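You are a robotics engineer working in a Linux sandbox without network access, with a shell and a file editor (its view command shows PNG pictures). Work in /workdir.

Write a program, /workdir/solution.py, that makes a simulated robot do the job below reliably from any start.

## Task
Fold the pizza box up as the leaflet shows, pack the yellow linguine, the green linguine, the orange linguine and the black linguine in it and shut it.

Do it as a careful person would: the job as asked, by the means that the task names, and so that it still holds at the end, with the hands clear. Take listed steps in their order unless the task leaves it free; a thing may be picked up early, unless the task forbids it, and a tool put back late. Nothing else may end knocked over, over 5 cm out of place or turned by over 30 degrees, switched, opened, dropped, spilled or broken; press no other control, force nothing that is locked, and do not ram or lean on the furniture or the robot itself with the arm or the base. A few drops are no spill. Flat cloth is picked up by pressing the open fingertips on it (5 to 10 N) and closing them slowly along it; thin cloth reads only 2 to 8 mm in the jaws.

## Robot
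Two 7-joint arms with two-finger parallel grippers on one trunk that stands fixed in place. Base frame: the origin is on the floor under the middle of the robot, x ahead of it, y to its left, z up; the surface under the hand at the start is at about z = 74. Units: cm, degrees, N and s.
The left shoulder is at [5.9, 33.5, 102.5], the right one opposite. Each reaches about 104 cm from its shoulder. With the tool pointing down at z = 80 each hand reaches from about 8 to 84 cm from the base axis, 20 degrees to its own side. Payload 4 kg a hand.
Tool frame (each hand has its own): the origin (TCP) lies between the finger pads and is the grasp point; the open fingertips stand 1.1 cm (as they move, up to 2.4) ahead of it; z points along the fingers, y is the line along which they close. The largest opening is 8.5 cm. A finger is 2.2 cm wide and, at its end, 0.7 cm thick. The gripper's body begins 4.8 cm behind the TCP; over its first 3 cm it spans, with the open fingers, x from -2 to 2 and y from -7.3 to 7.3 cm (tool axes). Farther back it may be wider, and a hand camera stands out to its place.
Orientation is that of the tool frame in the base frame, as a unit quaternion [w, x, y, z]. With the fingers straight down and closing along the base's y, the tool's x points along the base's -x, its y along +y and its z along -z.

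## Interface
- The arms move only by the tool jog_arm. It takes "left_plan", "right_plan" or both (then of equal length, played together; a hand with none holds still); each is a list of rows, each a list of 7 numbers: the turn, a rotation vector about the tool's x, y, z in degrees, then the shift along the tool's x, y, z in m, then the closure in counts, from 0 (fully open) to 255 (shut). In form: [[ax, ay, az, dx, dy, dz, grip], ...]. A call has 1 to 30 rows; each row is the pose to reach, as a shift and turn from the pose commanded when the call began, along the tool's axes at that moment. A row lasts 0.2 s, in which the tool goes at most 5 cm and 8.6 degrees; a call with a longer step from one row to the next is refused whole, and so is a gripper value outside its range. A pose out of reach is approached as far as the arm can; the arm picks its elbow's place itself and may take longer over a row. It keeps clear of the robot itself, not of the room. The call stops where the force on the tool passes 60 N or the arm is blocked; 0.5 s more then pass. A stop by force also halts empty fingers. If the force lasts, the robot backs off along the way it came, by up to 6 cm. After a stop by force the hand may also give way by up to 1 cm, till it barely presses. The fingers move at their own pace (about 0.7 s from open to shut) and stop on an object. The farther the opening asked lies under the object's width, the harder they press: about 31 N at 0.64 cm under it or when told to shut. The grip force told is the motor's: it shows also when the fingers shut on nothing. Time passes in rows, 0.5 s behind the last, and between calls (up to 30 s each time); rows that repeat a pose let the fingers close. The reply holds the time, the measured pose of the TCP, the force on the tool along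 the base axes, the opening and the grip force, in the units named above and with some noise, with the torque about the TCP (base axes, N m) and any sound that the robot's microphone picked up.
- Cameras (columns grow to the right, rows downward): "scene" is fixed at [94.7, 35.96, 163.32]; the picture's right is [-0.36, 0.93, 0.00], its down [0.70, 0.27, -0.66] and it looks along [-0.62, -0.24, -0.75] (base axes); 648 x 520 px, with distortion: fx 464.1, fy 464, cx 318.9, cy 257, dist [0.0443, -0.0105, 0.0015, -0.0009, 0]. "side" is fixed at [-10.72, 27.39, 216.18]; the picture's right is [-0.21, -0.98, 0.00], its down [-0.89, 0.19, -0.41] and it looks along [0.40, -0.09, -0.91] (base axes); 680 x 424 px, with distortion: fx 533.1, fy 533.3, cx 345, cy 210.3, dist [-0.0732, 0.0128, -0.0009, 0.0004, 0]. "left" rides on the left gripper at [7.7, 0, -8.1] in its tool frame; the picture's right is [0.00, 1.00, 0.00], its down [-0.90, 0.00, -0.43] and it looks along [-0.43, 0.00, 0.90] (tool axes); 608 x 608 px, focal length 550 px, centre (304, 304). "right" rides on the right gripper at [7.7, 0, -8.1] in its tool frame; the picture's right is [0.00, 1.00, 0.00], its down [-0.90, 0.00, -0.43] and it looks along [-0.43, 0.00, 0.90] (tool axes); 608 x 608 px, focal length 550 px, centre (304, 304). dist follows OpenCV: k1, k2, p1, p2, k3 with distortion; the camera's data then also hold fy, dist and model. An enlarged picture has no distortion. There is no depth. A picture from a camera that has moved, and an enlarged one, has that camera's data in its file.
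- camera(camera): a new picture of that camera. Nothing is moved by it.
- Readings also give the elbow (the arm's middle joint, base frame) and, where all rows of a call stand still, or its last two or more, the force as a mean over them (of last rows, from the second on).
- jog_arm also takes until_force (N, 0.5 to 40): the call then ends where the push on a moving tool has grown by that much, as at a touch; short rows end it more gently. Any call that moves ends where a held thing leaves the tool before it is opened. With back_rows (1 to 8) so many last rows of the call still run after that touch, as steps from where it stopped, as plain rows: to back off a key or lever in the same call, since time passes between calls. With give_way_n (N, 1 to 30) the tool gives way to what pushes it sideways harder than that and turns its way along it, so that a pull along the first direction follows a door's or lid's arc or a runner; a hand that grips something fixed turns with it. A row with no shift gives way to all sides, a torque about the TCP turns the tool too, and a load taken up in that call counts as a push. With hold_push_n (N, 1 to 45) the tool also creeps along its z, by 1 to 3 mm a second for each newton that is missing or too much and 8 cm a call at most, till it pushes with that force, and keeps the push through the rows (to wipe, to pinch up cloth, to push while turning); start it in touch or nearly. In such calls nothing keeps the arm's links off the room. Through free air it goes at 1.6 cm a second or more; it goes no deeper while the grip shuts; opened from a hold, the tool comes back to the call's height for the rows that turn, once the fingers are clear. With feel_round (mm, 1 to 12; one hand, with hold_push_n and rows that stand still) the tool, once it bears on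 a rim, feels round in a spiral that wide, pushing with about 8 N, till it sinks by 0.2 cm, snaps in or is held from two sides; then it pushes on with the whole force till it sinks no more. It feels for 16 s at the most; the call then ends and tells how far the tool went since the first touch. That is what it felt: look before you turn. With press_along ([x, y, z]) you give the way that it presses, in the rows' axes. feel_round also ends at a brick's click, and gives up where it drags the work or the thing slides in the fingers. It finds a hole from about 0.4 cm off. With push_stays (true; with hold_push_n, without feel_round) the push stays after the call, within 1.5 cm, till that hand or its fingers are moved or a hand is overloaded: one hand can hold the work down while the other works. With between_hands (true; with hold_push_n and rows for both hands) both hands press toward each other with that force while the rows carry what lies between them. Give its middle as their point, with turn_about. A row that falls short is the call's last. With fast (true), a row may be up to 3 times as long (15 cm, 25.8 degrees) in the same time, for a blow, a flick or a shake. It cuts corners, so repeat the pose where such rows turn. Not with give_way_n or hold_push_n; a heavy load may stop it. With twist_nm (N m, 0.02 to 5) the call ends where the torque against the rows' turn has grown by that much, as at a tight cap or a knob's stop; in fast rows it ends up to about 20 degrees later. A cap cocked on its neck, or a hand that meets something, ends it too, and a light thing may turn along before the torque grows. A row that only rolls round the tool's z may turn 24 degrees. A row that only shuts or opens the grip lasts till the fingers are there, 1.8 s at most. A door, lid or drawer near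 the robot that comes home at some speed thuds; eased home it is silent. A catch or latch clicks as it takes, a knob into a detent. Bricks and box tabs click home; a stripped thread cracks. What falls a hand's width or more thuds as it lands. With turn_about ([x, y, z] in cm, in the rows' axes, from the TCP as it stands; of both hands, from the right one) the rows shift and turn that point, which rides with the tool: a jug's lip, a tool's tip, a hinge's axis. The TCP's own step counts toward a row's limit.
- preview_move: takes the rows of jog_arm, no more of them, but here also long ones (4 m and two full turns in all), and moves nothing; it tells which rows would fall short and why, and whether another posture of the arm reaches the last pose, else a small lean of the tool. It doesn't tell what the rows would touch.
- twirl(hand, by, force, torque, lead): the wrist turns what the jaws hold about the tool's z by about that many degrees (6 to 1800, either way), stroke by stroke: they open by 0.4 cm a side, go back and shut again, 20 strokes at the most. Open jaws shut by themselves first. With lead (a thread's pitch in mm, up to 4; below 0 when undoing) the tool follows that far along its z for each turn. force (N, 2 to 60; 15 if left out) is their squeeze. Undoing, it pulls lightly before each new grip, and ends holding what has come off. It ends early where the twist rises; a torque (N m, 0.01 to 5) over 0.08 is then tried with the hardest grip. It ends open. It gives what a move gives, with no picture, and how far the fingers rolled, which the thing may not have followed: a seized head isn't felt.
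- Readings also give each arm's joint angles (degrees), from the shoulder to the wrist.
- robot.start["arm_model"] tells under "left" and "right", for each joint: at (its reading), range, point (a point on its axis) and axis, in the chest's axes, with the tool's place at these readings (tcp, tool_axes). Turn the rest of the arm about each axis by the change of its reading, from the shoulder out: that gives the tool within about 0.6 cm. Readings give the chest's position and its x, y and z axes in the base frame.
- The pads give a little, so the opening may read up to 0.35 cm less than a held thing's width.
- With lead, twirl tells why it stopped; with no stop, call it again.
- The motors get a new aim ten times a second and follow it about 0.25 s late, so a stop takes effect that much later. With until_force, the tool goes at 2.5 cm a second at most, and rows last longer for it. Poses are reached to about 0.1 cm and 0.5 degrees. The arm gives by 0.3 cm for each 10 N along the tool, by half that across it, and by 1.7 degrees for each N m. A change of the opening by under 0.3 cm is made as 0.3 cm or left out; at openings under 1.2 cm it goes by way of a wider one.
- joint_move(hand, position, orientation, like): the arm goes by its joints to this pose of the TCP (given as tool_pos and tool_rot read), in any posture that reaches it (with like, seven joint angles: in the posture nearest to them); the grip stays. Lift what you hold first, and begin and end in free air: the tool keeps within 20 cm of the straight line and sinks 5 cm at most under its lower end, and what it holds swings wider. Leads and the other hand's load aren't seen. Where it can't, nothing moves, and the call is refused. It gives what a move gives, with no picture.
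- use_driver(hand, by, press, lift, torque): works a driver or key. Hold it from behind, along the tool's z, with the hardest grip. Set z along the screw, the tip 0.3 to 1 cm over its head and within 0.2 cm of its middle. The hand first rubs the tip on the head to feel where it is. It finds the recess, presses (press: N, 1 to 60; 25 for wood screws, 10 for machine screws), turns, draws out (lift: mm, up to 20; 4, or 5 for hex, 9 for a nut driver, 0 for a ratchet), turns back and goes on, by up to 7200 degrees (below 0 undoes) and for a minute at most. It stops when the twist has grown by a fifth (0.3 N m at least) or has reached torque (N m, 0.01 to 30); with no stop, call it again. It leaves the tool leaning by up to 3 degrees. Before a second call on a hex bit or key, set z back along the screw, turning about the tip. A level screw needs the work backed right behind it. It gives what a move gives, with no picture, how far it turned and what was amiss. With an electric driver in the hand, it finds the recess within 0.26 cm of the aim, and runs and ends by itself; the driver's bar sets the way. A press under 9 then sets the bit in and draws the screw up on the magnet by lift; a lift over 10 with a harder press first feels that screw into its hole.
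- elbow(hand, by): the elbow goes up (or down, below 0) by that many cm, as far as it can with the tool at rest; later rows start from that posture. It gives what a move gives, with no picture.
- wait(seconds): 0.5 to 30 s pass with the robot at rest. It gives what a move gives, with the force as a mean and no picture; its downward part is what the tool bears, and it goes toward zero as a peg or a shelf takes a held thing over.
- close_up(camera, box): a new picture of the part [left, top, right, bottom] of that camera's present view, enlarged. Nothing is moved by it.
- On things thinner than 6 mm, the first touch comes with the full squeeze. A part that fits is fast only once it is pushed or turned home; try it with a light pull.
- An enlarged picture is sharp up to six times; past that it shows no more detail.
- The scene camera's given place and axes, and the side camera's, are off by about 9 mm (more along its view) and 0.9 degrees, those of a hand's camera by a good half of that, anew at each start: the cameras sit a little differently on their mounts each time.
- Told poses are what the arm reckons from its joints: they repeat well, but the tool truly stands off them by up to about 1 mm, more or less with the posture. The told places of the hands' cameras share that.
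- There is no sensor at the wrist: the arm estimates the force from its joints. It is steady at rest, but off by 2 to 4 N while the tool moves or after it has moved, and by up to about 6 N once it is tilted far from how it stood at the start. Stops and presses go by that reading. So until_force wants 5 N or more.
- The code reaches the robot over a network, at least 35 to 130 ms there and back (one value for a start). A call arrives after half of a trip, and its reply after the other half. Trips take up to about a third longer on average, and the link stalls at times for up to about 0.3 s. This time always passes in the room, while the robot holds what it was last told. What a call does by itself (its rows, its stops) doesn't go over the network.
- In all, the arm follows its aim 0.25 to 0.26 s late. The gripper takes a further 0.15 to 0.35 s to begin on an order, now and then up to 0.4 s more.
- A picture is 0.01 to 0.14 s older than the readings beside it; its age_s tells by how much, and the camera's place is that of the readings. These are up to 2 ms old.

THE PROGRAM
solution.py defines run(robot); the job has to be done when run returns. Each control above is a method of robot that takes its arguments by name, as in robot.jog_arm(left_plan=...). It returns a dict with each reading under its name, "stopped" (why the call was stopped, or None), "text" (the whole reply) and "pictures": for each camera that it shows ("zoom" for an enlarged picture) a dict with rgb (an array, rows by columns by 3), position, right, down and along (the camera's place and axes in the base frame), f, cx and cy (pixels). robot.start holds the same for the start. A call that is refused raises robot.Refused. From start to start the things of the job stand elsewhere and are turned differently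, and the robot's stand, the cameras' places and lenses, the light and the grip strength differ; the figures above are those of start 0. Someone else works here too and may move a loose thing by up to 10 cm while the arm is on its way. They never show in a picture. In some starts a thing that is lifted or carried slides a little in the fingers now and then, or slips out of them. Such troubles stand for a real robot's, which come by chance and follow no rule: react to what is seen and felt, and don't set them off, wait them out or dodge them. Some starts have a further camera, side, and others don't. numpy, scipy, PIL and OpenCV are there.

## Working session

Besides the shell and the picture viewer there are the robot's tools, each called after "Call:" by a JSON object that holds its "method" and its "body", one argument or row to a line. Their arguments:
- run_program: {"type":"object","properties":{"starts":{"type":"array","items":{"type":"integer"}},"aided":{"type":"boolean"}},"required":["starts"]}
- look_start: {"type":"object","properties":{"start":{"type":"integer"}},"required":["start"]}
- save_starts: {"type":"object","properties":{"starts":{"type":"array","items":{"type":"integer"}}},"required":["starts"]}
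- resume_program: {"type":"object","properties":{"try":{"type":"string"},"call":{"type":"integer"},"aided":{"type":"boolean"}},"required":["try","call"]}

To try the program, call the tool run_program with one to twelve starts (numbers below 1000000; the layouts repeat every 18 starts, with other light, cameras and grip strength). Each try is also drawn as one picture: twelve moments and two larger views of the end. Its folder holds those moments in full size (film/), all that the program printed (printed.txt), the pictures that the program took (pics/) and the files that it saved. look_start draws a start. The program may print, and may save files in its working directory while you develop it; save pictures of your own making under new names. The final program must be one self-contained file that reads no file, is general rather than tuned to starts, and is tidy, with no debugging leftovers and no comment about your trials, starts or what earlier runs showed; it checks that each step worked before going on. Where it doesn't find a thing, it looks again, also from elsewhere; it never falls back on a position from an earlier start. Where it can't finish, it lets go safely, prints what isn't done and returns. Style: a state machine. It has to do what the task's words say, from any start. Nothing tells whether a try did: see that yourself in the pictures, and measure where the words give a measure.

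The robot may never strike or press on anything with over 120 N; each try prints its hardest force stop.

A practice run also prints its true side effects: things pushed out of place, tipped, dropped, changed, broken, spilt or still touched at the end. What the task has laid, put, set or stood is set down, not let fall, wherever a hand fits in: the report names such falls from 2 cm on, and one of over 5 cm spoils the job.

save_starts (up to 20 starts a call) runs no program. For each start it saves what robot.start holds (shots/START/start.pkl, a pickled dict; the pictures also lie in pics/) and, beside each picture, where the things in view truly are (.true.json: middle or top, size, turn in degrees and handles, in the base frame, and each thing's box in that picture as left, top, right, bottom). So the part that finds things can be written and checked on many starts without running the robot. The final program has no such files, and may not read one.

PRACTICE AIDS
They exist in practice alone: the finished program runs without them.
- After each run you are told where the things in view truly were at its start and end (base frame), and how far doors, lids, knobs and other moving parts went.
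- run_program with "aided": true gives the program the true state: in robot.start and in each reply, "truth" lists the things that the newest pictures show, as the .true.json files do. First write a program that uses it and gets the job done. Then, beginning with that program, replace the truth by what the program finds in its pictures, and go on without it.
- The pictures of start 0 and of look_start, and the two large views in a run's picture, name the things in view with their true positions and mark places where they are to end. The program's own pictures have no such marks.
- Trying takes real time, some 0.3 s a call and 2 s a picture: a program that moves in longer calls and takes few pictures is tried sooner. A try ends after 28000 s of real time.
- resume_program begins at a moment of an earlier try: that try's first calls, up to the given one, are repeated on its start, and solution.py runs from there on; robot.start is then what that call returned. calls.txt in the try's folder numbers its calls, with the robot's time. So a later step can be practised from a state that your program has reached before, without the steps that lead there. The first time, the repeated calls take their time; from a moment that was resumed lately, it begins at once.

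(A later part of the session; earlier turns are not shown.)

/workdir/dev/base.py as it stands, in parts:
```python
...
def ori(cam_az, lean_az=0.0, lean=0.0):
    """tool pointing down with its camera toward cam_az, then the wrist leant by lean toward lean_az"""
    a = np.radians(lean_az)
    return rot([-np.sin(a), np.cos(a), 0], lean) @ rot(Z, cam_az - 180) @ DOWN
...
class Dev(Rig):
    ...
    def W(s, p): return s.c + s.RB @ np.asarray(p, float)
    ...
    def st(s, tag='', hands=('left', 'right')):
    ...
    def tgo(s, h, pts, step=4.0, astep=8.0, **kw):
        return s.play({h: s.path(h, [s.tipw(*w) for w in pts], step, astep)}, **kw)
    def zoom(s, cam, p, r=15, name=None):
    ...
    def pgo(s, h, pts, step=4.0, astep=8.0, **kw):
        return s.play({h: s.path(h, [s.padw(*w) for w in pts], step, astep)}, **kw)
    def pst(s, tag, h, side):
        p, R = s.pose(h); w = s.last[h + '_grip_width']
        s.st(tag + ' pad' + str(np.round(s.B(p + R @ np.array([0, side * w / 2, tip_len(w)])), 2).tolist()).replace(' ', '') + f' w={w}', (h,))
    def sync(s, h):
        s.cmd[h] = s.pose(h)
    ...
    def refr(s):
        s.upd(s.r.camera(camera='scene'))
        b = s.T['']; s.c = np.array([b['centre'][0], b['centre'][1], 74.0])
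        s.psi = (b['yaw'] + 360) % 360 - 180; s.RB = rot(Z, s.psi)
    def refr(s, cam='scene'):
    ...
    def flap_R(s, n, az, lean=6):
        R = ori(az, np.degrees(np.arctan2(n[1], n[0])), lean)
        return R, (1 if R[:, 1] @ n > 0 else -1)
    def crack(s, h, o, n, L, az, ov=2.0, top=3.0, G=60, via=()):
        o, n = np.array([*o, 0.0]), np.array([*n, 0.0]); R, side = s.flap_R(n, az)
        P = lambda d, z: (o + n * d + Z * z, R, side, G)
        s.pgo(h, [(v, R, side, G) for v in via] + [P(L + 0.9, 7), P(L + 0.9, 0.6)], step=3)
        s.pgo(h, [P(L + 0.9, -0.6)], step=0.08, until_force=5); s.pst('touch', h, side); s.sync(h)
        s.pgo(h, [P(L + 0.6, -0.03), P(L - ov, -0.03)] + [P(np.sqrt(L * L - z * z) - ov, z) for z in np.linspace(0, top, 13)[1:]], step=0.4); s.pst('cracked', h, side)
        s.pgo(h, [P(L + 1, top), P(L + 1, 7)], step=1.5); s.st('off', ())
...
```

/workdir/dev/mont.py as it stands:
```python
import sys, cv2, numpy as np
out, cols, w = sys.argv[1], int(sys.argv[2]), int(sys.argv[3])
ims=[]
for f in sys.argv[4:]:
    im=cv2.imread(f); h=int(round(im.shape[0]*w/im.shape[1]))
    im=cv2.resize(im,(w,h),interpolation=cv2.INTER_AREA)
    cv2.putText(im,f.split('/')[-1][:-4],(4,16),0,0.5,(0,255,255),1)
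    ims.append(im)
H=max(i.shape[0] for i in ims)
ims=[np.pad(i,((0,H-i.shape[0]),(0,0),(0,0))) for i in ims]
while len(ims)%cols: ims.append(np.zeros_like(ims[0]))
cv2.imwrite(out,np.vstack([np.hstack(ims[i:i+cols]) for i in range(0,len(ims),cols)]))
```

View /workdir/m.jpg

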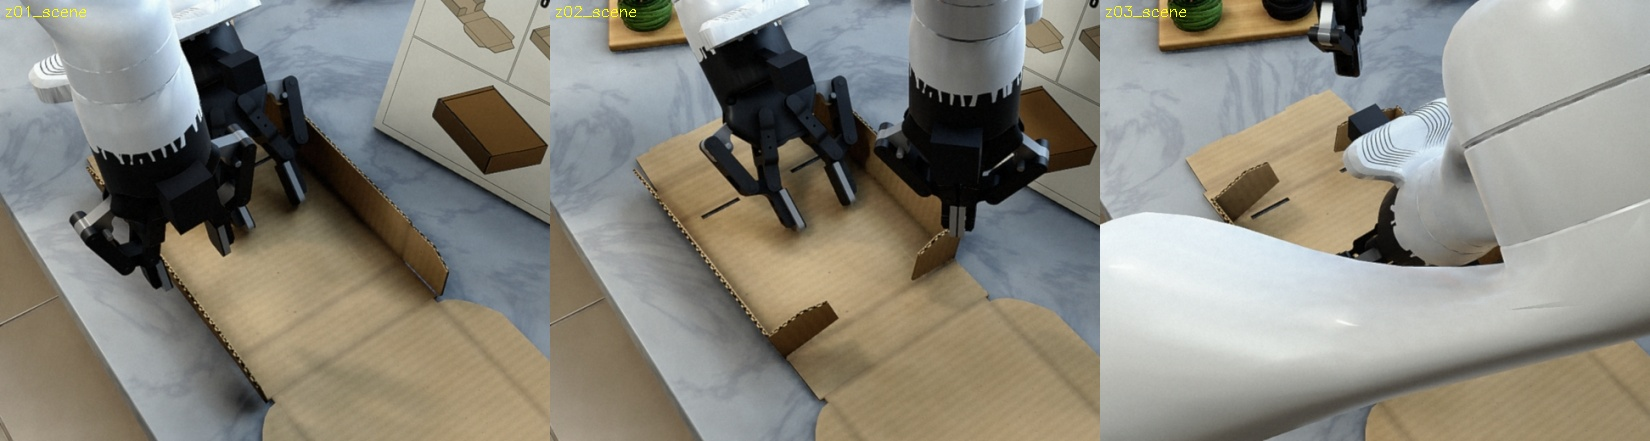

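```bash
cd /workdir && cat dev/base.py && cat dev/e1.py && cat dev/show.sh && ls runs | tail -5
```

```text
import numpy as np, cv2, json, pickle
_LOG = open('log.txt', 'w')
def print(*a):
    _LOG.write(' '.join(str(v) for v in a) + '\n'); _LOG.flush()
from scipy.spatial.transform import Rotation as Rot, Slerp

def q2R(q):
    return Rot.from_quat([q[1], q[2], q[3], q[0]]).as_matrix()
def R2q(R):
    x, y, z, w = Rot.from_matrix(R).as_quat()
    return [float(w), float(x), float(y), float(z)]
def rot(axis, deg):
    a = np.asarray(axis, float)
    return Rot.from_rotvec(a / np.linalg.norm(a) * np.radians(deg)).as_matrix()
DOWN = np.diag([-1.0, 1.0, -1.0])
X, Y, Z = np.eye(3)

class Rig:
    def __init__(s, robot):
        s.r = robot
        s.last = dict(robot.start)
        s.cmd = {}
        s.grip = {}
        for h in ('left', 'right'):
            s.cmd[h] = s.pose(h)
            s.grip[h] = 0 if s.last[h + '_grip_width'] > 8.3 else int(np.clip(255 * (1 - s.last[h + '_grip_width'] / 8.5), 0, 255))
    def pose(s, h):
        return np.array(s.last[h + '_tool_pos'], float), q2R(s.last[h + '_tool_rot'])
    def force(s, h):
        return np.array(s.last[h + '_contact_force'], float)
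    def upd(s, rep):
        s.last.update(rep)
        return rep
    def rows(s, h, poses, grips):
        p0, R0 = s.cmd[h]
        out = []
        for (p, R), g in zip(poses, grips):
            rv = np.degrees(Rot.from_matrix(R0.T @ R).as_rotvec())
            d = R0.T @ (p - p0) / 100
            out.append([float(v) for v in rv] + [float(v) for v in d] + [int(g)])
        return out
    def play(s, plans, **kw):
        """plans: hand -> list of (p,R,g)"""
        n = max(len(v) for v in plans.values())
        plans = {h: v + [v[-1]] * (n - len(v)) for h, v in plans.items()}
        for i in range(0, n, 30):
            args = {}
            for h, v in plans.items():
                seg = v[i:i + 30]
                args[h + '_plan'] = s.rows(h, [(p, R) for p, R, g in seg], [g for p, R, g in seg])
            rep = s.upd(s.r.jog_arm(**args, **kw))
            for h, v in plans.items():
                p, R, g = v[i:i + 30][-1]
                s.cmd[h] = (np.array(p, float), R)
                s.grip[h] = g
            if rep['stopped']:
                print('STOP', rep['stopped'][:70])
                for h in plans:
                    s.cmd[h] = s.pose(h)
                break
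        return rep
    def seg(s, a, b, step=4.0, astep=8.0):
        (p0, R0, g0), (p1, R1, g1) = a, b
        rv = Rot.from_matrix(R0.T @ R1).as_rotvec()
        n = max(1, int(np.ceil(np.linalg.norm(np.asarray(p1) - p0) / step - 1e-6)), int(np.ceil(np.degrees(np.linalg.norm(rv)) / astep - 1e-6)))
        return [(p0 + (np.asarray(p1) - p0) * t, R0 @ Rot.from_rotvec(rv * t).as_matrix(), g1) for t in np.arange(1, n + 1) / n]
    def path(s, h, pts, step=4.0, astep=8.0):
        cur = (*s.cmd[h], s.grip[h])
        out = []
        for w in pts:
            p = cur[0] if w[0] is None else np.asarray(w[0], float)
            R = cur[1] if len(w) < 2 or w[1] is None else w[1]
            g = cur[2] if len(w) < 3 or w[2] is None else w[2]
            out += s.seg(cur, (p, R, g), step, astep)
            cur = (p, R, g)
        return out
    def go(s, h, p=None, R=None, g=None, step=4.0, astep=8.0, **kw):
        return s.play({h: s.path(h, [(p, R, g)], step, astep)}, **kw)
    def pic(s, cam):
        rep = s.upd(s.r.camera(camera=cam))
        return rep['pictures'][cam]

def ori(cam_az, lean_az=0.0, lean=0.0):
    """tool pointing down with its camera toward cam_az, then the wrist leant by lean toward lean_az"""
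    a = np.radians(lean_az)
    return rot([-np.sin(a), np.cos(a), 0], lean) @ rot(Z, cam_az - 180) @ DOWN
TIP = 2.42
def tip_len(w):
    """fingertips ahead of the TCP at opening w"""
    return TIP - 6.657 * (1 - np.sqrt(1 - ((w / 2 - 0.62) / 6.657) ** 2)) * 1.22 + 0.03
def tip_tcp(R, tip, w=0.0):
    """TCP for closed fingers whose end face's middle is over tip[:2] and whose lowest corner is at tip[2]"""
    drop = 1.1 * abs(R[2, 0]) + (0.75 + w / 2) * abs(R[2, 1])
    return np.asarray(tip, float) + Z * drop - R[:, 2] * tip_len(w)
class Dev(Rig):
    def __init__(s, robot):
        super().__init__(robot)
        s.T = {}
        s.note()
        s.n = 0
    def note(s):
        for t in s.last.get('truth', []):
            if 'pizza box' in t['name']: s.T[t['name'][10:]] = t
    def upd(s, rep):
        super().upd(rep); s.note(); return rep
    def frame(s):
        b = s.T['']
        s.c = np.array([b['centre'][0], b['centre'][1], 74.0]); s.psi = (b['yaw'] + 360) % 360 - 180
        s.RB = rot(Z, s.psi)
    def W(s, p): return s.c + s.RB @ np.asarray(p, float)
    def B(s, p): return s.RB.T @ (np.asarray(p, float) - s.c)
    def st(s, tag='', hands=('left', 'right')):
        ab = lambda n: ''.join(w[0] for w in n.split()).upper()
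        seen = {t['name'][10:]: t for t in s.last.get('truth', []) if 'pizza box' in t['name']}
        o = f"{tag} t={s.last['time']:.0f} " + ' '.join(f"{ab(n)}={t['now']:.0f}" for n, t in sorted(seen.items()) if abs(t.get('now', 0)) > 0.5)
        if '' in seen: o += f" box={np.round(s.B(seen['']['centre']), 1).tolist()},{(seen['']['yaw'] + 360) % 360 - 180:.0f},{seen['']['tilt']}".replace(', ', ',')
        for h in hands:
            p, R = s.pose(h)
            o += f" |{h[0]} {np.round(s.B(p + R[:, 2] * tip_len(s.last[h + '_grip_width'])), 2).tolist()} F{np.round(s.RB.T @ s.force(h)).astype(int).tolist()}".replace(', ', ',')
        print(o)
    def tipw(s, tip, R, g=255):
        R = s.RB @ R
        return (tip_tcp(R, s.W(tip), 8.5 * (1 - g / 255)), R, g)
    def tgo(s, h, pts, step=4.0, astep=8.0, **kw):
        return s.play({h: s.path(h, [s.tipw(*w) for w in pts], step, astep)}, **kw)
    def zoom(s, cam, p, r=15, name=None):
        c = s.r.start['pictures'].get(cam) if cam in ('scene', 'side') else None
        if c is None: c = s.pic(cam)
        d = np.asarray(p) - c['position']; z = d @ c['along']
        u, v = c['cx'] + c['f'] * (d @ c['right']) / z, c['cy'] + c['f'] * (d @ c['down']) / z
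        k = c['f'] * r / z
        H, Wd = c['rgb'].shape[:2]
        box = [int(max(0, u - k)), int(max(0, v - k)), int(min(Wd, u + k)), int(min(H, v + k))]
        z = s.upd(s.r.close_up(camera=cam, box=box))['pictures']['zoom']
        s.n += 1
        cv2.imwrite(f'z{s.n:02d}_{name or cam}.png', z['rgb'][:, :, ::-1])
        return z
    def padw(s, pt, R, side, g=0):
        """pose that puts the inner tip edge of the finger on tool side `side` (+-1 in y) at box point pt"""
        R = s.RB @ R; w = 8.5 * (1 - g / 255)
        return (s.W(pt) - R @ np.array([0, side * w / 2, tip_len(w)]), R, g)
    def pgo(s, h, pts, step=4.0, astep=8.0, **kw):
        return s.play({h: s.path(h, [s.padw(*w) for w in pts], step, astep)}, **kw)
    def pst(s, tag, h, side):
        p, R = s.pose(h); w = s.last[h + '_grip_width']
        s.st(tag + ' pad' + str(np.round(s.B(p + R @ np.array([0, side * w / 2, tip_len(w)])), 2).tolist()).replace(' ', '') + f' w={w}', (h,))
    def sync(s, h):
        s.cmd[h] = s.pose(h)
    def hold(s, h, xy, R, g=0, n=38, via=None):
        s.tgo(h, ([(via, R, g)] if via else []) + [((*xy, 7), R, g), ((*xy, 1.5), R, g)])
        s.tgo(h, [((*xy, -0.8), R, g)], step=0.12, until_force=5)
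        p, R = s.cmd[h]
        s.play({h: [(p, R, g)] * 8}, hold_push_n=n, push_stays=True, press_along=[float(v) for v in R.T @ -Z])
    def unhold(s, h, up=8):
        p, R = s.pose(h); s.cmd[h] = (p, R)
        s.go(h, p + Z * 1.5, step=0.5); s.sync(h)
        s.go(h, p + Z * up); s.sync(h)
    def refr(s):
        s.upd(s.r.camera(camera='scene'))
        b = s.T['']; s.c = np.array([b['centre'][0], b['centre'][1], 74.0])
        s.psi = (b['yaw'] + 360) % 360 - 180; s.RB = rot(Z, s.psi)
    def refr(s, cam='scene'):
        s.upd(s.r.camera(camera=cam))
        seen = {t['name'][10:]: t for t in s.last['truth'] if 'pizza box' in t['name']}
        M = {'': (0, 0), 'front wall': (0, 8.65), 'back wall': (0, -8.62), 'left side': (8.15, 0.03), 'right side': (-8.15, 0.03)}
        if abs(seen.get('back wall', {'now': 9})['now']) < 1: M['lid'] = (0, -12.93)
        A = np.array([M[k] for k in M if k in seen]); Bp = np.array([seen[k]['pivot' if k else 'centre'][:2] for k in M if k in seen])
        if len(A) >= 3:
            a, b = A - A.mean(0), Bp - Bp.mean(0)
            s.psi = np.degrees(np.arctan2((a[:, 0] * b[:, 1] - a[:, 1] * b[:, 0]).sum(), (a * b).sum()))
        else: s.psi = (seen['']['yaw'] + 360) % 360 - 180
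        s.RB = rot(Z, s.psi); s.c = np.array([*(Bp.mean(0) - s.RB[:2, :2] @ A.mean(0)), 74.0])
    def flap_R(s, n, az, lean=6):
        R = ori(az, np.degrees(np.arctan2(n[1], n[0])), lean)
        return R, (1 if R[:, 1] @ n > 0 else -1)
    def crack(s, h, o, n, L, az, ov=2.0, top=3.0, G=60, via=()):
        o, n = np.array([*o, 0.0]), np.array([*n, 0.0]); R, side = s.flap_R(n, az)
        P = lambda d, z: (o + n * d + Z * z, R, side, G)
        s.pgo(h, [(v, R, side, G) for v in via] + [P(L + 0.9, 7), P(L + 0.9, 0.6)], step=3)
        s.pgo(h, [P(L + 0.9, -0.6)], step=0.08, until_force=5); s.pst('touch', h, side); s.sync(h)
        s.pgo(h, [P(L + 0.6, -0.03), P(L - ov, -0.03)] + [P(np.sqrt(L * L - z * z) - ov, z) for z in np.linspace(0, top, 13)[1:]], step=0.4); s.pst('cracked', h, side)
        s.pgo(h, [P(L + 1, top), P(L + 1, 7)], step=1.5); s.st('off', ())
    def bend(s, h, o, n, L, az, upto=140, G=125, via=(), start=12, r=None, wait=5):
        o, n = np.array([*o, 0.0]), np.array([*n, 0.0]); R, side = s.flap_R(n, az)
        P = lambda d, z: (o + n * d + Z * z, R, side, G)
        r = r or L - 0.95
        def pt(th):
            a = np.radians(th)
            if th < 90: return P(L * np.cos(a) + 0.15 * np.sin(a) - 0.3, max(0.25, 0.15 + L * np.sin(a) - (L - r)))
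            return P(r * np.cos(a) + 0.15 * np.sin(a) - 0.3, 0.15 + r * np.sin(a))
        s.pgo(h, [(v, R, side, G) for v in via] + [P(L + 0.6, 7), P(L + 0.6, 0.25)], step=3)
        s.pgo(h, [pt(t) for t in np.linspace(start, upto, 22)], step=1)
        s.upd(s.r.wait(seconds=wait)); s.pst('bent', h, side)
        s.pgo(h, [pt(t) for t in np.linspace(upto, 70, 8)] + [P(L * 0.34 + 0.8, 7)], step=1.5); s.st('off', ())
    def ear(s, h, sx, sy, az, via=(), upto=142, r=3.0, z=2.0):
        R = ori(az); wall = np.radians(80)
        up = np.array([sx * np.cos(wall), 0, np.sin(wall)]); inw = np.array([-sx * np.sin(wall), 0, np.cos(wall)]); along = np.array([0, sy, 0.0])
        o = np.array([sx * 8.15, sy * 8.33, 0.15]) + up * (z + 0.7)
        def pt(th, extra=0.0):
            a = np.radians(th); d = along * np.cos(a) + inw * np.sin(a); nrm = along * np.sin(a) - inw * np.cos(a)
            half = 1.1 * abs(R[:, 0] @ nrm) + 1.0 * abs(R[:, 1] @ nrm)
            p = o + d * r + nrm * (0.15 + half + extra); p[2] = z
            return (p, R, 255)
        p0 = pt(0, 1.0)[0]
        s.tgo(h, [(v, R, 255) for v in via] + [((p0[0], p0[1], 8), R, 255), (p0, R, 255)], step=3)
        s.tgo(h, [pt(t) for t in np.linspace(0, upto, 20)], step=1.2)
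        s.upd(s.r.wait(seconds=5)); s.st('ear', (h,))
        p1 = pt(75, 0.5)[0]
        s.tgo(h, [pt(t) for t in np.linspace(upto, 75, 7)] + [(p1, R, 255), ((p1[0], p1[1], 8), R, 255)], step=2); s.st('off', ())
def run(robot):
    g = Dev(robot); g.refr()
    g.tgo('right', [((-10, -6, 14), ori(90), 60)])
    g.hold('left', (0, 1.5), ori(270, 90, 45), n=42, via=(0, 8, 14)); g.refr()
    g.crack('right', (-8.15, -3.5), (-1, 0), 4.25, 90); g.refr()
    g.crack('right', (8.15, -3.5), (1, 0), 4.25, 90, via=[(-12, -12, 8), (12, -12, 8)]); g.refr()
    g.unhold('left', 3)
    g.hold('left', (-1.5, 1.5), ori(270, 90, 45), g=125, n=35); g.refr()
    g.bend('right', (8.15, -4), (1, 0), 4.25, 90); g.refr()
    g.tgo('right', [((8, -12, 8), ori(90), 125), ((-8, -12, 8), ori(90), 125)])
    g.unhold('left', 3)
    g.hold('left', (1.5, 1.5), ori(270, 90, 45), g=125, n=35); g.refr()
    g.bend('right', (-8.15, -4), (-1, 0), 4.25, 90); g.refr()
    g.zoom('scene', g.W((0, 0, 4)), 18)
    g.ear('right', -1, -1, 135); g.refr()
    g.ear('right', 1, -1, 45, via=[(-5, -14, 8)]); g.refr()
    g.zoom('scene', g.W((0, 0, 4)), 18)
    g.unhold('left', 8); g.tgo('left', [((-5, 16, 14), ori(225), 255)])
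    g.hold('right', (0, -2), ori(90, 270, 35), g=60, n=30); g.refr()
    g.ear('left', -1, 1, 225); g.refr()
    g.ear('left', 1, 1, 315, via=[(-5, 14, 8)]); g.refr()
    g.zoom('scene', g.W((0, 0, 4)), 18); g.st('end')
#!/bin/bash
cd /workdir; R=$(ls -d runs/* | tail -1); echo $R $(date +%H:%M); cat $R/log.txt; tail -5 $R/printed.txt; ls $R/z*.png >/dev/null 2>&1 && python3 dev/mont.py m.jpg ${1:-3} ${2:-480} $R/z*.png
011_start15
012_start15
013_start15
014_start15
015_start15
```

```bash
cd /workdir && ls runs/015_start15 runs/015_start15/* | head -80; cat runs/015_start15/calls.txt | tail -20; cat shots/15/pics/000_scene.true.json | head -c 6000
```

```text
runs/015_start15/calls.txt
runs/015_start15/film.png
runs/015_start15/log.txt
runs/015_start15/printed.txt
runs/015_start15/solution.py
runs/015_start15/z01_scene.png
runs/015_start15/z02_scene.png
runs/015_start15/z03_scene.png

runs/015_start15:
calls.txt
film
film.png
log.txt
pics
printed.txt
solution.py
z01_scene.png
z02_scene.png
z03_scene.png

runs/015_start15/film:
00_0s.png
01_13s.png
02_25s.png
03_40s.png
04_57s.png
05_70s.png
06_90s.png
07_105s.png
08_126s.png
09_140s.png
10_164s.png
11_173s.png

runs/015_start15/pics:
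000_left.json
000_left.png
000_right.json
000_right.png
000_scene.json
000_scene.png
000_side.json
000_side.png
001_scene.json
001_scene.png
008_scene.json
008_scene.png
014_scene.json
014_scene.png
021_scene.json
021_scene.png
028_scene.json
028_scene.png
035_scene.json
035_scene.png
044_scene.json
044_scene.png
051_scene.json
051_scene.png
052_zoom.json
052_zoom.png
059_scene.json
059_scene.png
066_scene.json
066_scene.png
067_zoom.json
067_zoom.png
075_scene.json
075_scene.png
081_scene.json
081_scene.png
088_scene.json
088_scene.png
089_zoom.json
089_zoom.png
50 125.6 s camera
51 125.7 s close_up
52 127.0 s jog_arm
53 128.0 s jog_arm
54 130.2 s jog_arm
55 133.5 s jog_arm
56 136.8 s jog_arm
57 139.7 s jog_arm
58 139.8 s camera
59 141.6 s jog_arm
60 146.4 s jog_arm
61 152.0 s wait
62 154.8 s jog_arm
63 154.9 s camera
64 159.5 s jog_arm
65 164.0 s jog_arm
66 169.6 s wait
67 173.2 s jog_arm
68 173.3 s camera
69 173.4 s close_up
{"time_s": 0.0, "things": [{"name": "pizza box", "centre": [44.5, -15.8, 74.1], "size": [16.3, 17.3, 0.3], "yaw": -179.0, "tilt": 0, "foot_top_z": [74.0, 74.3], "box": [204, 248, 327, 346]}, {"name": "linguine", "centre": [49.5, 26.0, 76.5], "size": [5.4, 5.3, 3.0], "yaw": -114.0, "tilt": 0, "foot_top_z": [75.0, 78.0], "box": [179, 154, 202, 176]}, {"name": "pizza box inside", "top": [44.6, -15.9, 74.3], "size": [13.6, 13.6], "yaw": -179.0}, {"name": "linguine", "centre": [46.0, 18.2, 76.5], "size": [5.4, 5.3, 3.0], "yaw": -44.0, "tilt": 0, "foot_top_z": [75.0, 78.0], "box": [179, 176, 203, 199]}, {"name": "linguine", "centre": [57.9, 22.2, 76.5], "size": [5.4, 5.3, 3.0], "yaw": 26.0, "tilt": 0, "foot_top_z": [75.0, 78.0], "box": [219, 150, 242, 172]}, {"name": "linguine", "centre": [54.3, 14.4, 76.5], "size": [5.4, 5.3, 3.0], "yaw": 96.0, "tilt":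 0, "foot_top_z": [75.0, 78.0], "box": [220, 172, 245, 194]}, {"name": "pizza box left side", "centre": [54.9, -15.5, 74.1], "moves": "turns", "axis": [0.02, -1.0, 0.0], "pivot": [52.7, -15.6, 74.1], "now": 0.0, "shut_open": [90.0, 0.0], "box": [277, 240, 344, 301]}, {"name": "pizza box left back ear", "centre": [55.1, -26.3, 74.1], "handles": [[54.3, -28.1, 74.1]], "moves": "turns", "axis": [-1.0, -0.02, 0.0], "pivot": [55.1, -23.8, 74.1], "now": 0.0, "shut_open": [90.0, 0.0], "box": [327, 290, 355, 317]}, {"name": "pasta nest board", "centre": [51.9, 20.2, 74.5], "size": [16.0, 17.0, 1.0], "yaw": 66.0, "tilt": 0, "foot_top_z": [74.0, 75.0], "box": [175, 155, 252, 208]}, {"name": "pizza box back wall", "centre": [44.8, -26.6, 74.1], "moves": "turns", "axis": [-1.0, -0.02, 0.0], "pivot": [44.8, -24.4, 74.1], "now": -0.0, "shut_open": [90.0, 0.0], "box": [251, 302, 342, 364]}, {"name": "pizza box left front ear", "centre": [54.6, -4.5, 74.1], "handles": [[53.6, -2.4, 74.1]], "moves": "turns", "axis": [1.0, 0.02, 0.0], "pivot": [54.7, -7.2, 74.1], "now": -0.0, "shut_open": [90.0, 0.0], "box": [264, 228, 293, 248]}, {"name": "pizza box front wall", "centre": [44.3, -4.9, 74.1], "moves": "turns", "axis": [1.0, 0.02, 0.0], "pivot": [44.3, -7.1, 74.1], "now": -0.0, "shut_open": [90.0, 0.0], "box": [193, 236, 276, 284]}, {"name": "pizza box leaflet", "centre": [75.2, -27.2, 87.3], "size": [42.0, 19.3, 26.5], "yaw": -73.0, "tilt": 0, "foot_top_z": [74.0, 100.5], "box": [314, 95, 596, 349]}, {"name": "pizza box wall top", "centre": [44.2, -2.5, 74.1], "moves": "turns", "axis": [1.0, 0.02, 0.0], "pivot": [44.2, -2.8, 74.1], "now": -0.0, "shut_open": [90.0, 0.0], "box": [194, 235, 263, 270]}, {"name": "pizza box right side", "centre": [34.2, -16.0, 74.1], "moves": "turns", "axis":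 [-0.02, 1.0, 0.0], "pivot": [36.4, -16.0, 74.1], "now": 0.0, "shut_open": [90.0, 0.0], "box": [184, 285, 251, 357]}, {"name": "pizza box inner wall", "centre": [44.2, 0.0, 74.1], "handles": [[44.1, 1.3, 74.1]], "moves": "turns", "axis": [1.0, 0.02, 0.0], "pivot": [44.2, -2.1, 74.1], "now": 0.0, "shut_open": [90.0, 0.0], "box": [185, 224, 261, 268]}]}
```

View /workdir/runs/015_start15/z03_scene.png

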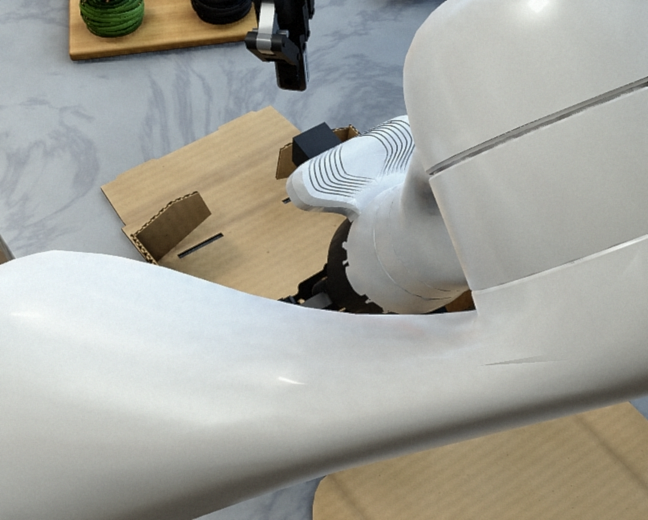

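View /workdir/start0/pics/000_scene.png

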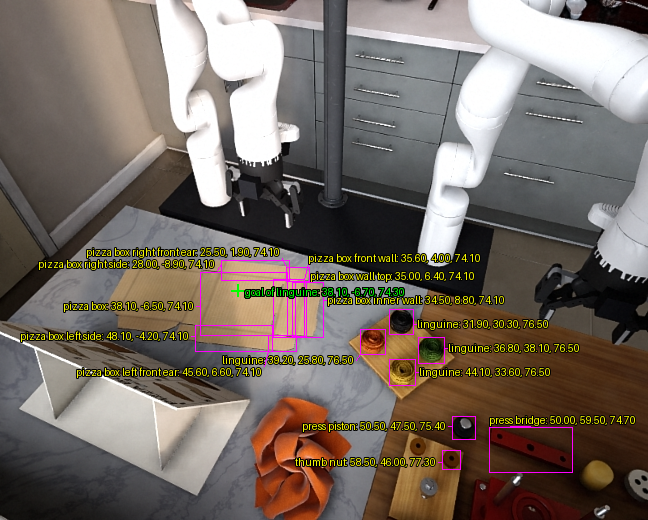

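```bash
cd /workdir && cat runs/015_start15/log.txt; ls; nproc; free -g
```

```text
STOP stopped in row 14 (left hand): the force on the tool changed by as muc
STOP stopped in row 11 (right hand): the force on the tool changed by as mu
touch pad[-13.35,-3.53,0.0] w=6.53 t=18  box=[0.0,-0.0,0.1],1,0 |r [-10.1,-3.54,0.34] F[1,0,2]
cracked pad[-10.26,-3.81,3.05] w=6.72 t=22 RS=46 box=[0.7,-0.1,0.1],3,0 |r [-6.91,-3.78,3.3] F[-13,-4,7]
off t=24 RS=18 box=[0.7,-0.1,0.1],3,0
STOP stopped in row 14 (right hand): the force on the tool changed by as mu
touch pad[13.43,-3.44,0.02] w=6.53 t=32 RS=18 box=[0.0,0.0,0.1],3,0 |r [10.18,-3.45,0.33] F[-1,0,3]
cracked pad[9.96,-3.92,3.5] w=6.69 t=37 LS=55 RS=18 box=[-0.5,-0.0,0.1],1,0 |r [6.63,-3.86,3.8] F[11,-4,8]
off t=39 LS=24 RS=18 box=[-0.5,-0.0,0.1],1,0
STOP stopped in row 15 (left hand): the force on the tool changed by as muc
bent pad[5.75,-4.13,2.49] w=4.4 t=62 LBE=-2 LFE=-2 LS=135 RS=18 box=[-0.0,-0.0,0.1],1,0 |r [3.56,-4.11,2.72] F[6,-1,3]
off t=65 LBE=-1 LFE=-1 LS=79 RS=18 box=[-0.0,-0.0,0.1],1,0
STOP stopped in row 3 (left hand): the held thing left the tool; the comman
STOP stopped in row 13 (left hand): the force on the tool changed by as muc
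bent pad[-5.57,-4.04,2.56] w=4.35 t=90 LBE=-1 LFE=-1 LS=79 RBE=-3 RFE=-3 RS=136 box=[0.0,-0.0,0.1],2,0 |r [-3.4,-4.06,2.74] F[-2,-2,6]
off t=92 LBE=-1 LFE=-1 LS=79 RBE=-1 RFE=-1 RS=79 box=[0.0,-0.1,0.1],2,0
ear t=105 LBE=-1 LFE=-1 LS=79 RBE=149 RFE=-1 RS=74 box=[0.3,0.1,0.1],2,0 |r [-5.88,-6.79,2.08] F[1,-1,2]
off t=108 LFE=-1 LS=79 RBE=86 RFE=-1 RS=73 box=[0.3,0.1,0.1],2,0
ear t=123 LBE=141 LFE=-1 LS=76 RBE=86 RFE=-1 RS=73 box=[-0.0,-0.1,0.1],2,0 |r [5.69,-6.86,1.91] F[0,0,2]
off t=126 LBE=82 LFE=-1 LS=76 RBE=86 RFE=-1 RS=73 box=[-0.0,-0.1,0.1],2,0
STOP stopped in row 2 (left hand): the held thing left the tool; the comman
STOP stopped in row 14 (right hand): the force on the tool changed by as mu
ear t=152 LBE=82 LFE=-1 LS=76 RBE=86 RFE=143 RS=76 box=[0.0,0.0,0.1],2,0 |l [-5.79,6.81,2.02] F[2,1,2]
off t=155 LBE=82 LFE=-1 LS=76 RBE=86 RFE=83 RS=76 box=[0.0,0.0,0.1],2,0
ear t=170 LBE=82 LFE=141 LS=76 RBE=86 RFE=83 RS=76 box=[0.0,0.0,0.1],2,0 |l [5.71,6.79,2.04] F[-1,2,2]
off t=173 LBE=82 LFE=82 LS=76 RBE=86 RFE=83 RS=76 box=[0.0,0.0,0.1],2,0
end t=173 LBE=82 LFE=82 LS=76 RBE=86 RFE=83 RS=76 box=[0.0,0.0,0.1],2,0 |l [6.28,11.07,8.0] F[0,0,2] |r [0.13,-2.08,0.83] F[-2,0,30]
dev
m.jpg
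m.png
m0.jpg
m1.jpg
m2.jpg
m2.png
m3.jpg
pics
runs
shots
solution.py
start0
2
               total        used        free      shared  buff/cache   available
Mem:               3           0           3           0           0           3
Swap:              0           0           0
```

```bash
cd /workdir && ls pics | head; ls runs/001*/ ; cat dev/ortho.py; cat runs/015_start15/calls.txt | sed -n 40,56p
```

```text
import numpy as np, cv2, json, sys
def load(f):
    d=json.load(open(f[:-4]+'.json')); 
    for k in ('position','right','down','along'): d[k]=np.array(d[k])
    d['rgb']=cv2.imread(f)[:,:,::-1]; return d
def proj(p,P):
    d=P-p['position']; z=d@p['along']
    return np.stack([p['cx']+p['f']*(d@p['right'])/z, p['cy']+p['f']*(d@p['down'])/z],-1)
def ortho(p,c,ex,ey,xr,yr,z,s):
    u=np.arange(xr[0],xr[1],1/s); v=np.arange(yr[0],yr[1],1/s)
    U,V=np.meshgrid(u,v)
    P=np.array([c[0],c[1],z])+U[...,None]*ex+V[...,None]*ey
    m=proj(p,P).astype(np.float32)-0.5
    return cv2.remap(p['rgb'],m[...,0],m[...,1],cv2.INTER_CUBIC)
40 92.7 s close_up
41 94.9 s jog_arm
42 99.5 s jog_arm
43 105.1 s wait
44 107.9 s jog_arm
45 108.0 s camera
46 112.6 s jog_arm
47 117.2 s jog_arm
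48 122.7 s wait
49 125.5 s jog_arm
50 125.6 s camera
51 125.7 s close_up
52 127.0 s jog_arm
53 128.0 s jog_arm
54 130.2 s jog_arm
55 133.5 s jog_arm
56 136.8 s jog_armls: cannot access 'runs/001*/': No such file or directory
```

```bash
cd /workdir && cat > dev/e2.py <<'EOF'
def run(robot):
    g = Dev(robot); g.refr()
    g.crack('left', (0, 8.65), (0, 1), 9.05, 180, ov=1.3, top=4.5, via=[(0, 19, 9)]); g.refr()
    g.zoom('scene', g.W((0, 8, 4)), 14)
    R = ori(180, 90, 25)
    P = lambda y, z: ((0, y, z), R, 255)
    g.tgo('left', [P(20, 7), P(20, 0.3)], step=3)
    for th in (25, 45, 65, 85, 95, 105, 115, 125):
        a = np.radians(th)
        r = 8.0
        g.tgo('left', [P(8.65 + r * np.cos(a) + 1.2, max(0.3, r * np.sin(a) - 0.8))], step=0.8); g.refr(); g.st(f'th{th}')
    g.zoom('scene', g.W((0, 8, 4)), 14)
EOF
cat dev/base.py dev/e2.py > solution.py
```

```text
(no output)
```

Call:
{"method": "resume_program", "body": {
  "try": "015_start15",
  "call": 69,
  "aided": true
}}

```text
start 15: the program ran to its end; ended at 203 s after 27 calls; force stops 0; side effects: pizza box is still touched; picture: runs/016_start15/film.png
truly, at the start (base frame, cm): pizza box middle [44.5, -15.8, 74.1], turned -179.0 degrees; linguine middle [49.5, 26.0, 76.5], turned -114.0 degrees; pizza box inside top [44.6, -15.9, 74.3], turned -179.0 degrees; linguine middle [46.0, 18.2, 76.5], turned -44.0 degrees; linguine middle [57.9, 22.2, 76.5], turned 26.0 degrees; linguine middle [54.3, 14.4, 76.5], turned 96.0 degrees; pizza box left side middle [54.9, -15.5, 74.1], turned to 0.0 degrees (shut 90.0, open 0.0); pizza box left back ear middle [55.1, -26.3, 74.1], turned to 0.0 degrees (shut 90.0, open 0.0); pasta nest board middle [51.9, 20.2, 74.5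], turned 66.0 degrees; pizza box back wall middle [44.8, -26.6, 74.1], turned to -0.0 degrees (shut 90.0, open 0.0); pizza box left front ear middle [54.6, -4.5, 74.1], turned to -0.0 degrees (shut 90.0, open 0.0); pizza box front wall middle [44.3, -4.9, 74.1], turned to -0.0 degrees (shut 90.0, open 0.0); pizza box leaflet middle [75.2, -27.2, 87.3], turned -73.0 degrees; pizza box wall top middle [44.2, -2.5, 74.1], turned to -0.0 degrees (shut 90.0, open 0.0); pizza box right side middle [34.2, -16.0, 74.1], turned to 0.0 degrees (shut 90.0, open 0.0); pizza box inner wall middle [44.2, 0.0, 74.1], turned to 0.0 degrees (shut 90.0, open 0.0)
truly, at the end (base frame, cm): pizza box middle [44.9, -16.0, 74.1], turned -178.0 degrees; linguine middle [49.5, 26.0, 76.5], turned -114.0 degrees; pizza box inside top [44.9, -16.2, 74.3], turned -178.0 degrees; linguine middle [46.0, 18.2, 76.5], turned -44.0 degrees; linguine middle [57.9, 22.2, 76.5], turned 26.0 degrees; linguine middle [54.3, 14.4, 76.5], turned 96.0 degrees; pizza box back wall middle [45.3, -26.8, 74.1], turned to 0.3 degrees (shut 90.0, open 0.0); pizza box right front ear middle [38.6, -7.6, 76.9], turned to 82.9 degrees (shut 90.0, open 0.0); pizza box left back ear middle [51.5, -24.4, 76.8], turned to 82.1 degrees (shut 90.0, open 0.0); pizza box left front ear middle [50.7, -7.1, 76.9], turned to 81.8 degrees (shut 90.0, open 0.0); pizza box right back ear middle [38.9, -24.7, 76.8], turned to 86.3 degrees (shut 90.0, open 0.0); pizza box left side middle [53.6, -15.7, 76.2], turned to 75.9 degrees (shut 90.0, open 0.0); pizza box front wall middle [44.5, -5.2, 74.2], turned to 0.3 degrees (shut 90.0, open 0.0); pizza box right side middle [36.2, -16.3, 76.2], turned to 75.8 degrees (shut 90.0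, open 0.0); pizza box wall top middle [44.5, -2.7, 74.2], turned to 7.7 degrees (shut 90.0, open 0.0); pizza box inner wall middle [44.4, -0.3, 74.5], turned to -1.5 degrees (shut 90.0, open 0.0)
truly, parts that move: pizza box left side turns from 90 (shut) to 0 (open) degrees: 0 at the start, 0 to 135.3 on the way, 75.9 at the end; pizza box left back ear turns from 90 (shut) to 0 (open) degrees: 0 at the start, -2 to 141.4 on the way, 82.1 at the end; pizza box back wall turns from 90 (shut) to 0 (open) degrees: -0 at the start, -0 to 0.3 on the way, 0.3 at the end; pizza box left front ear turns from 90 (shut) to 0 (open) degrees: -0 at the start, -2 to 140.6 on the way, 81.8 at the end; pizza box front wall turns from 90 (shut) to 0 (open) degrees: -0 at the start, -0 to 0.3 on the way, 0.3 at the end; pizza box wall top turns from 90 (shut) to 0 (open) degrees: -0 at the start, -0 to 7.7 on the way, 7.7 at the end; pizza box right side turns from 90 (shut) to 0 (open) degrees: 0 at the start, 0 to 135.7 on the way, 75.8 at the end; pizza box inner wall turns from 90 (shut) to 0 (open) degrees: 0 at the start, -1.5 to 0 on the way, -1.5 at the end
```

```bash
cd /workdir && dev/show.sh 2 600
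```

```text
runs/016_start15 17:01
STOP stopped in row 11 (left hand): the force on the tool changed by as muc
touch pad[0.02,18.69,0.09] w=6.56 t=182 LBE=82 LFE=82 LS=76 RBE=86 RFE=83 RS=76 box=[0.0,0.0,0.1],2,0 |l [0.02,15.43,0.43] F[2,1,2]
cracked pad[0.03,15.18,4.5] w=6.56 t=187 IW=-2 LBE=82 LFE=82 LS=76 RBE=86 RFE=83 RS=76 WT=8 box=[-0.0,-0.1,0.1],2,0 |l [0.02,11.92,4.83] F[0,2,0]
off t=189 IW=-2 LBE=82 LFE=82 LS=76 RBE=86 RFE=83 RS=76 WT=8 box=[-0.0,-0.1,0.1],2,0
th25 t=193 IW=-2 LBE=82 LFE=82 LS=76 RBE=86 RFE=83 RS=76 WT=8 box=[-0.0,0.0,0.1],2,0 |l [0.01,17.12,2.85] F[-1,4,1] |r [0.12,-2.04,0.83] F[-1,-1,30]
th45 t=195 IW=-2 LBE=82 LFE=82 LS=76 RBE=86 RFE=83 RS=76 WT=8 box=[-0.0,0.0,0.1],2,0 |l [-0.06,15.52,5.07] F[0,4,1] |r [0.11,-2.04,0.84] F[-1,-1,30]
th65 t=196 IW=-2 LBE=82 LFE=82 LS=76 RBE=86 RFE=83 RS=76 WT=8 box=[-0.0,0.0,0.1],2,0 |l [-0.0,13.19,6.7] F[0,3,0] |r [0.11,-2.04,0.83] F[-1,0,30]
th85 t=198 IW=-2 LBE=82 LFE=82 LS=76 RBE=86 RFE=83 RS=76 WT=8 box=[-0.0,0.0,0.1],2,0 |l [-0.09,10.54,7.38] F[1,3,1] |r [0.11,-2.04,0.83] F[-1,-1,30]
th95 t=199 IW=-2 LBE=82 LFE=82 LS=76 RBE=86 RFE=83 RS=76 WT=8 box=[-0.0,0.0,0.1],2,0 |l [-0.05,9.1,7.34] F[1,4,2] |r [0.11,-2.03,0.83] F[-1,0,30]
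th105 t=200 IW=-2 LBE=82 LFE=82 LS=76 RBE=86 RFE=83 RS=76 WT=8 box=[-0.0,0.0,0.1],2,0 |l [-0.03,7.73,7.12] F[2,3,1] |r [0.11,-2.03,0.83] F[-1,0,30]
th115 t=201 IW=-2 LBE=82 LFE=82 LS=76 RBE=86 RFE=83 RS=76 WT=8 box=[-0.0,0.0,0.1],2,0 |l [0.02,6.43,6.68] F[1,3,1] |r [0.11,-2.03,0.83] F[-1,-1,30]
th125 t=202 IW=-2 LBE=82 LFE=82 LS=76 RBE=86 RFE=83 RS=76 WT=8 box=[-0.0,0.0,0.1],2,0 |l [-0.03,5.25,5.88] F[0,3,2] |r [0.11,-2.03,0.83] F[-1,0,30]
```

```bash
cd /workdir && cat > dev/e2.py <<'EOF'
def run(robot):
    g = Dev(robot); g.refr(); h = 'left'
    o, n = np.array([0, 13.0, 0.0]), np.array([0, 1, 0.0]); R, side = g.flap_R(n, 180); G = 60; L = 4.7; ov = 2.0
    P = lambda d, z: (o + n * d + Z * z, R, side, G)
    g.pgo(h, [P(L + 0.9, 9), P(L + 0.9, 0.6)], step=3)
    g.pgo(h, [P(L + 0.9, -0.6)], step=0.08, until_force=5); g.pst('touch', h, side); g.sync(h)
    g.pgo(h, [P(L + 0.6, -0.1), P(L - ov, -0.1)], step=0.4); g.refr(); g.pst('pushed', h, side)
    for z in (0.3, 0.6, 1.0, 1.5, 2, 2.5, 3, 3.5):
        g.pgo(h, [P(np.sqrt(L * L - z * z) - ov, z)], step=0.2); g.refr(); g.pst(f'z{z}', h, side)
    g.zoom('scene', g.W((0, 12, 2)), 10)
    g.pgo(h, [P(L + 1, 3.5), P(L + 1, 7)], step=1.5); g.refr(); g.st('off', ())
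EOF
cat dev/base.py dev/e2.py > solution.py
```

```text
(no output)
```

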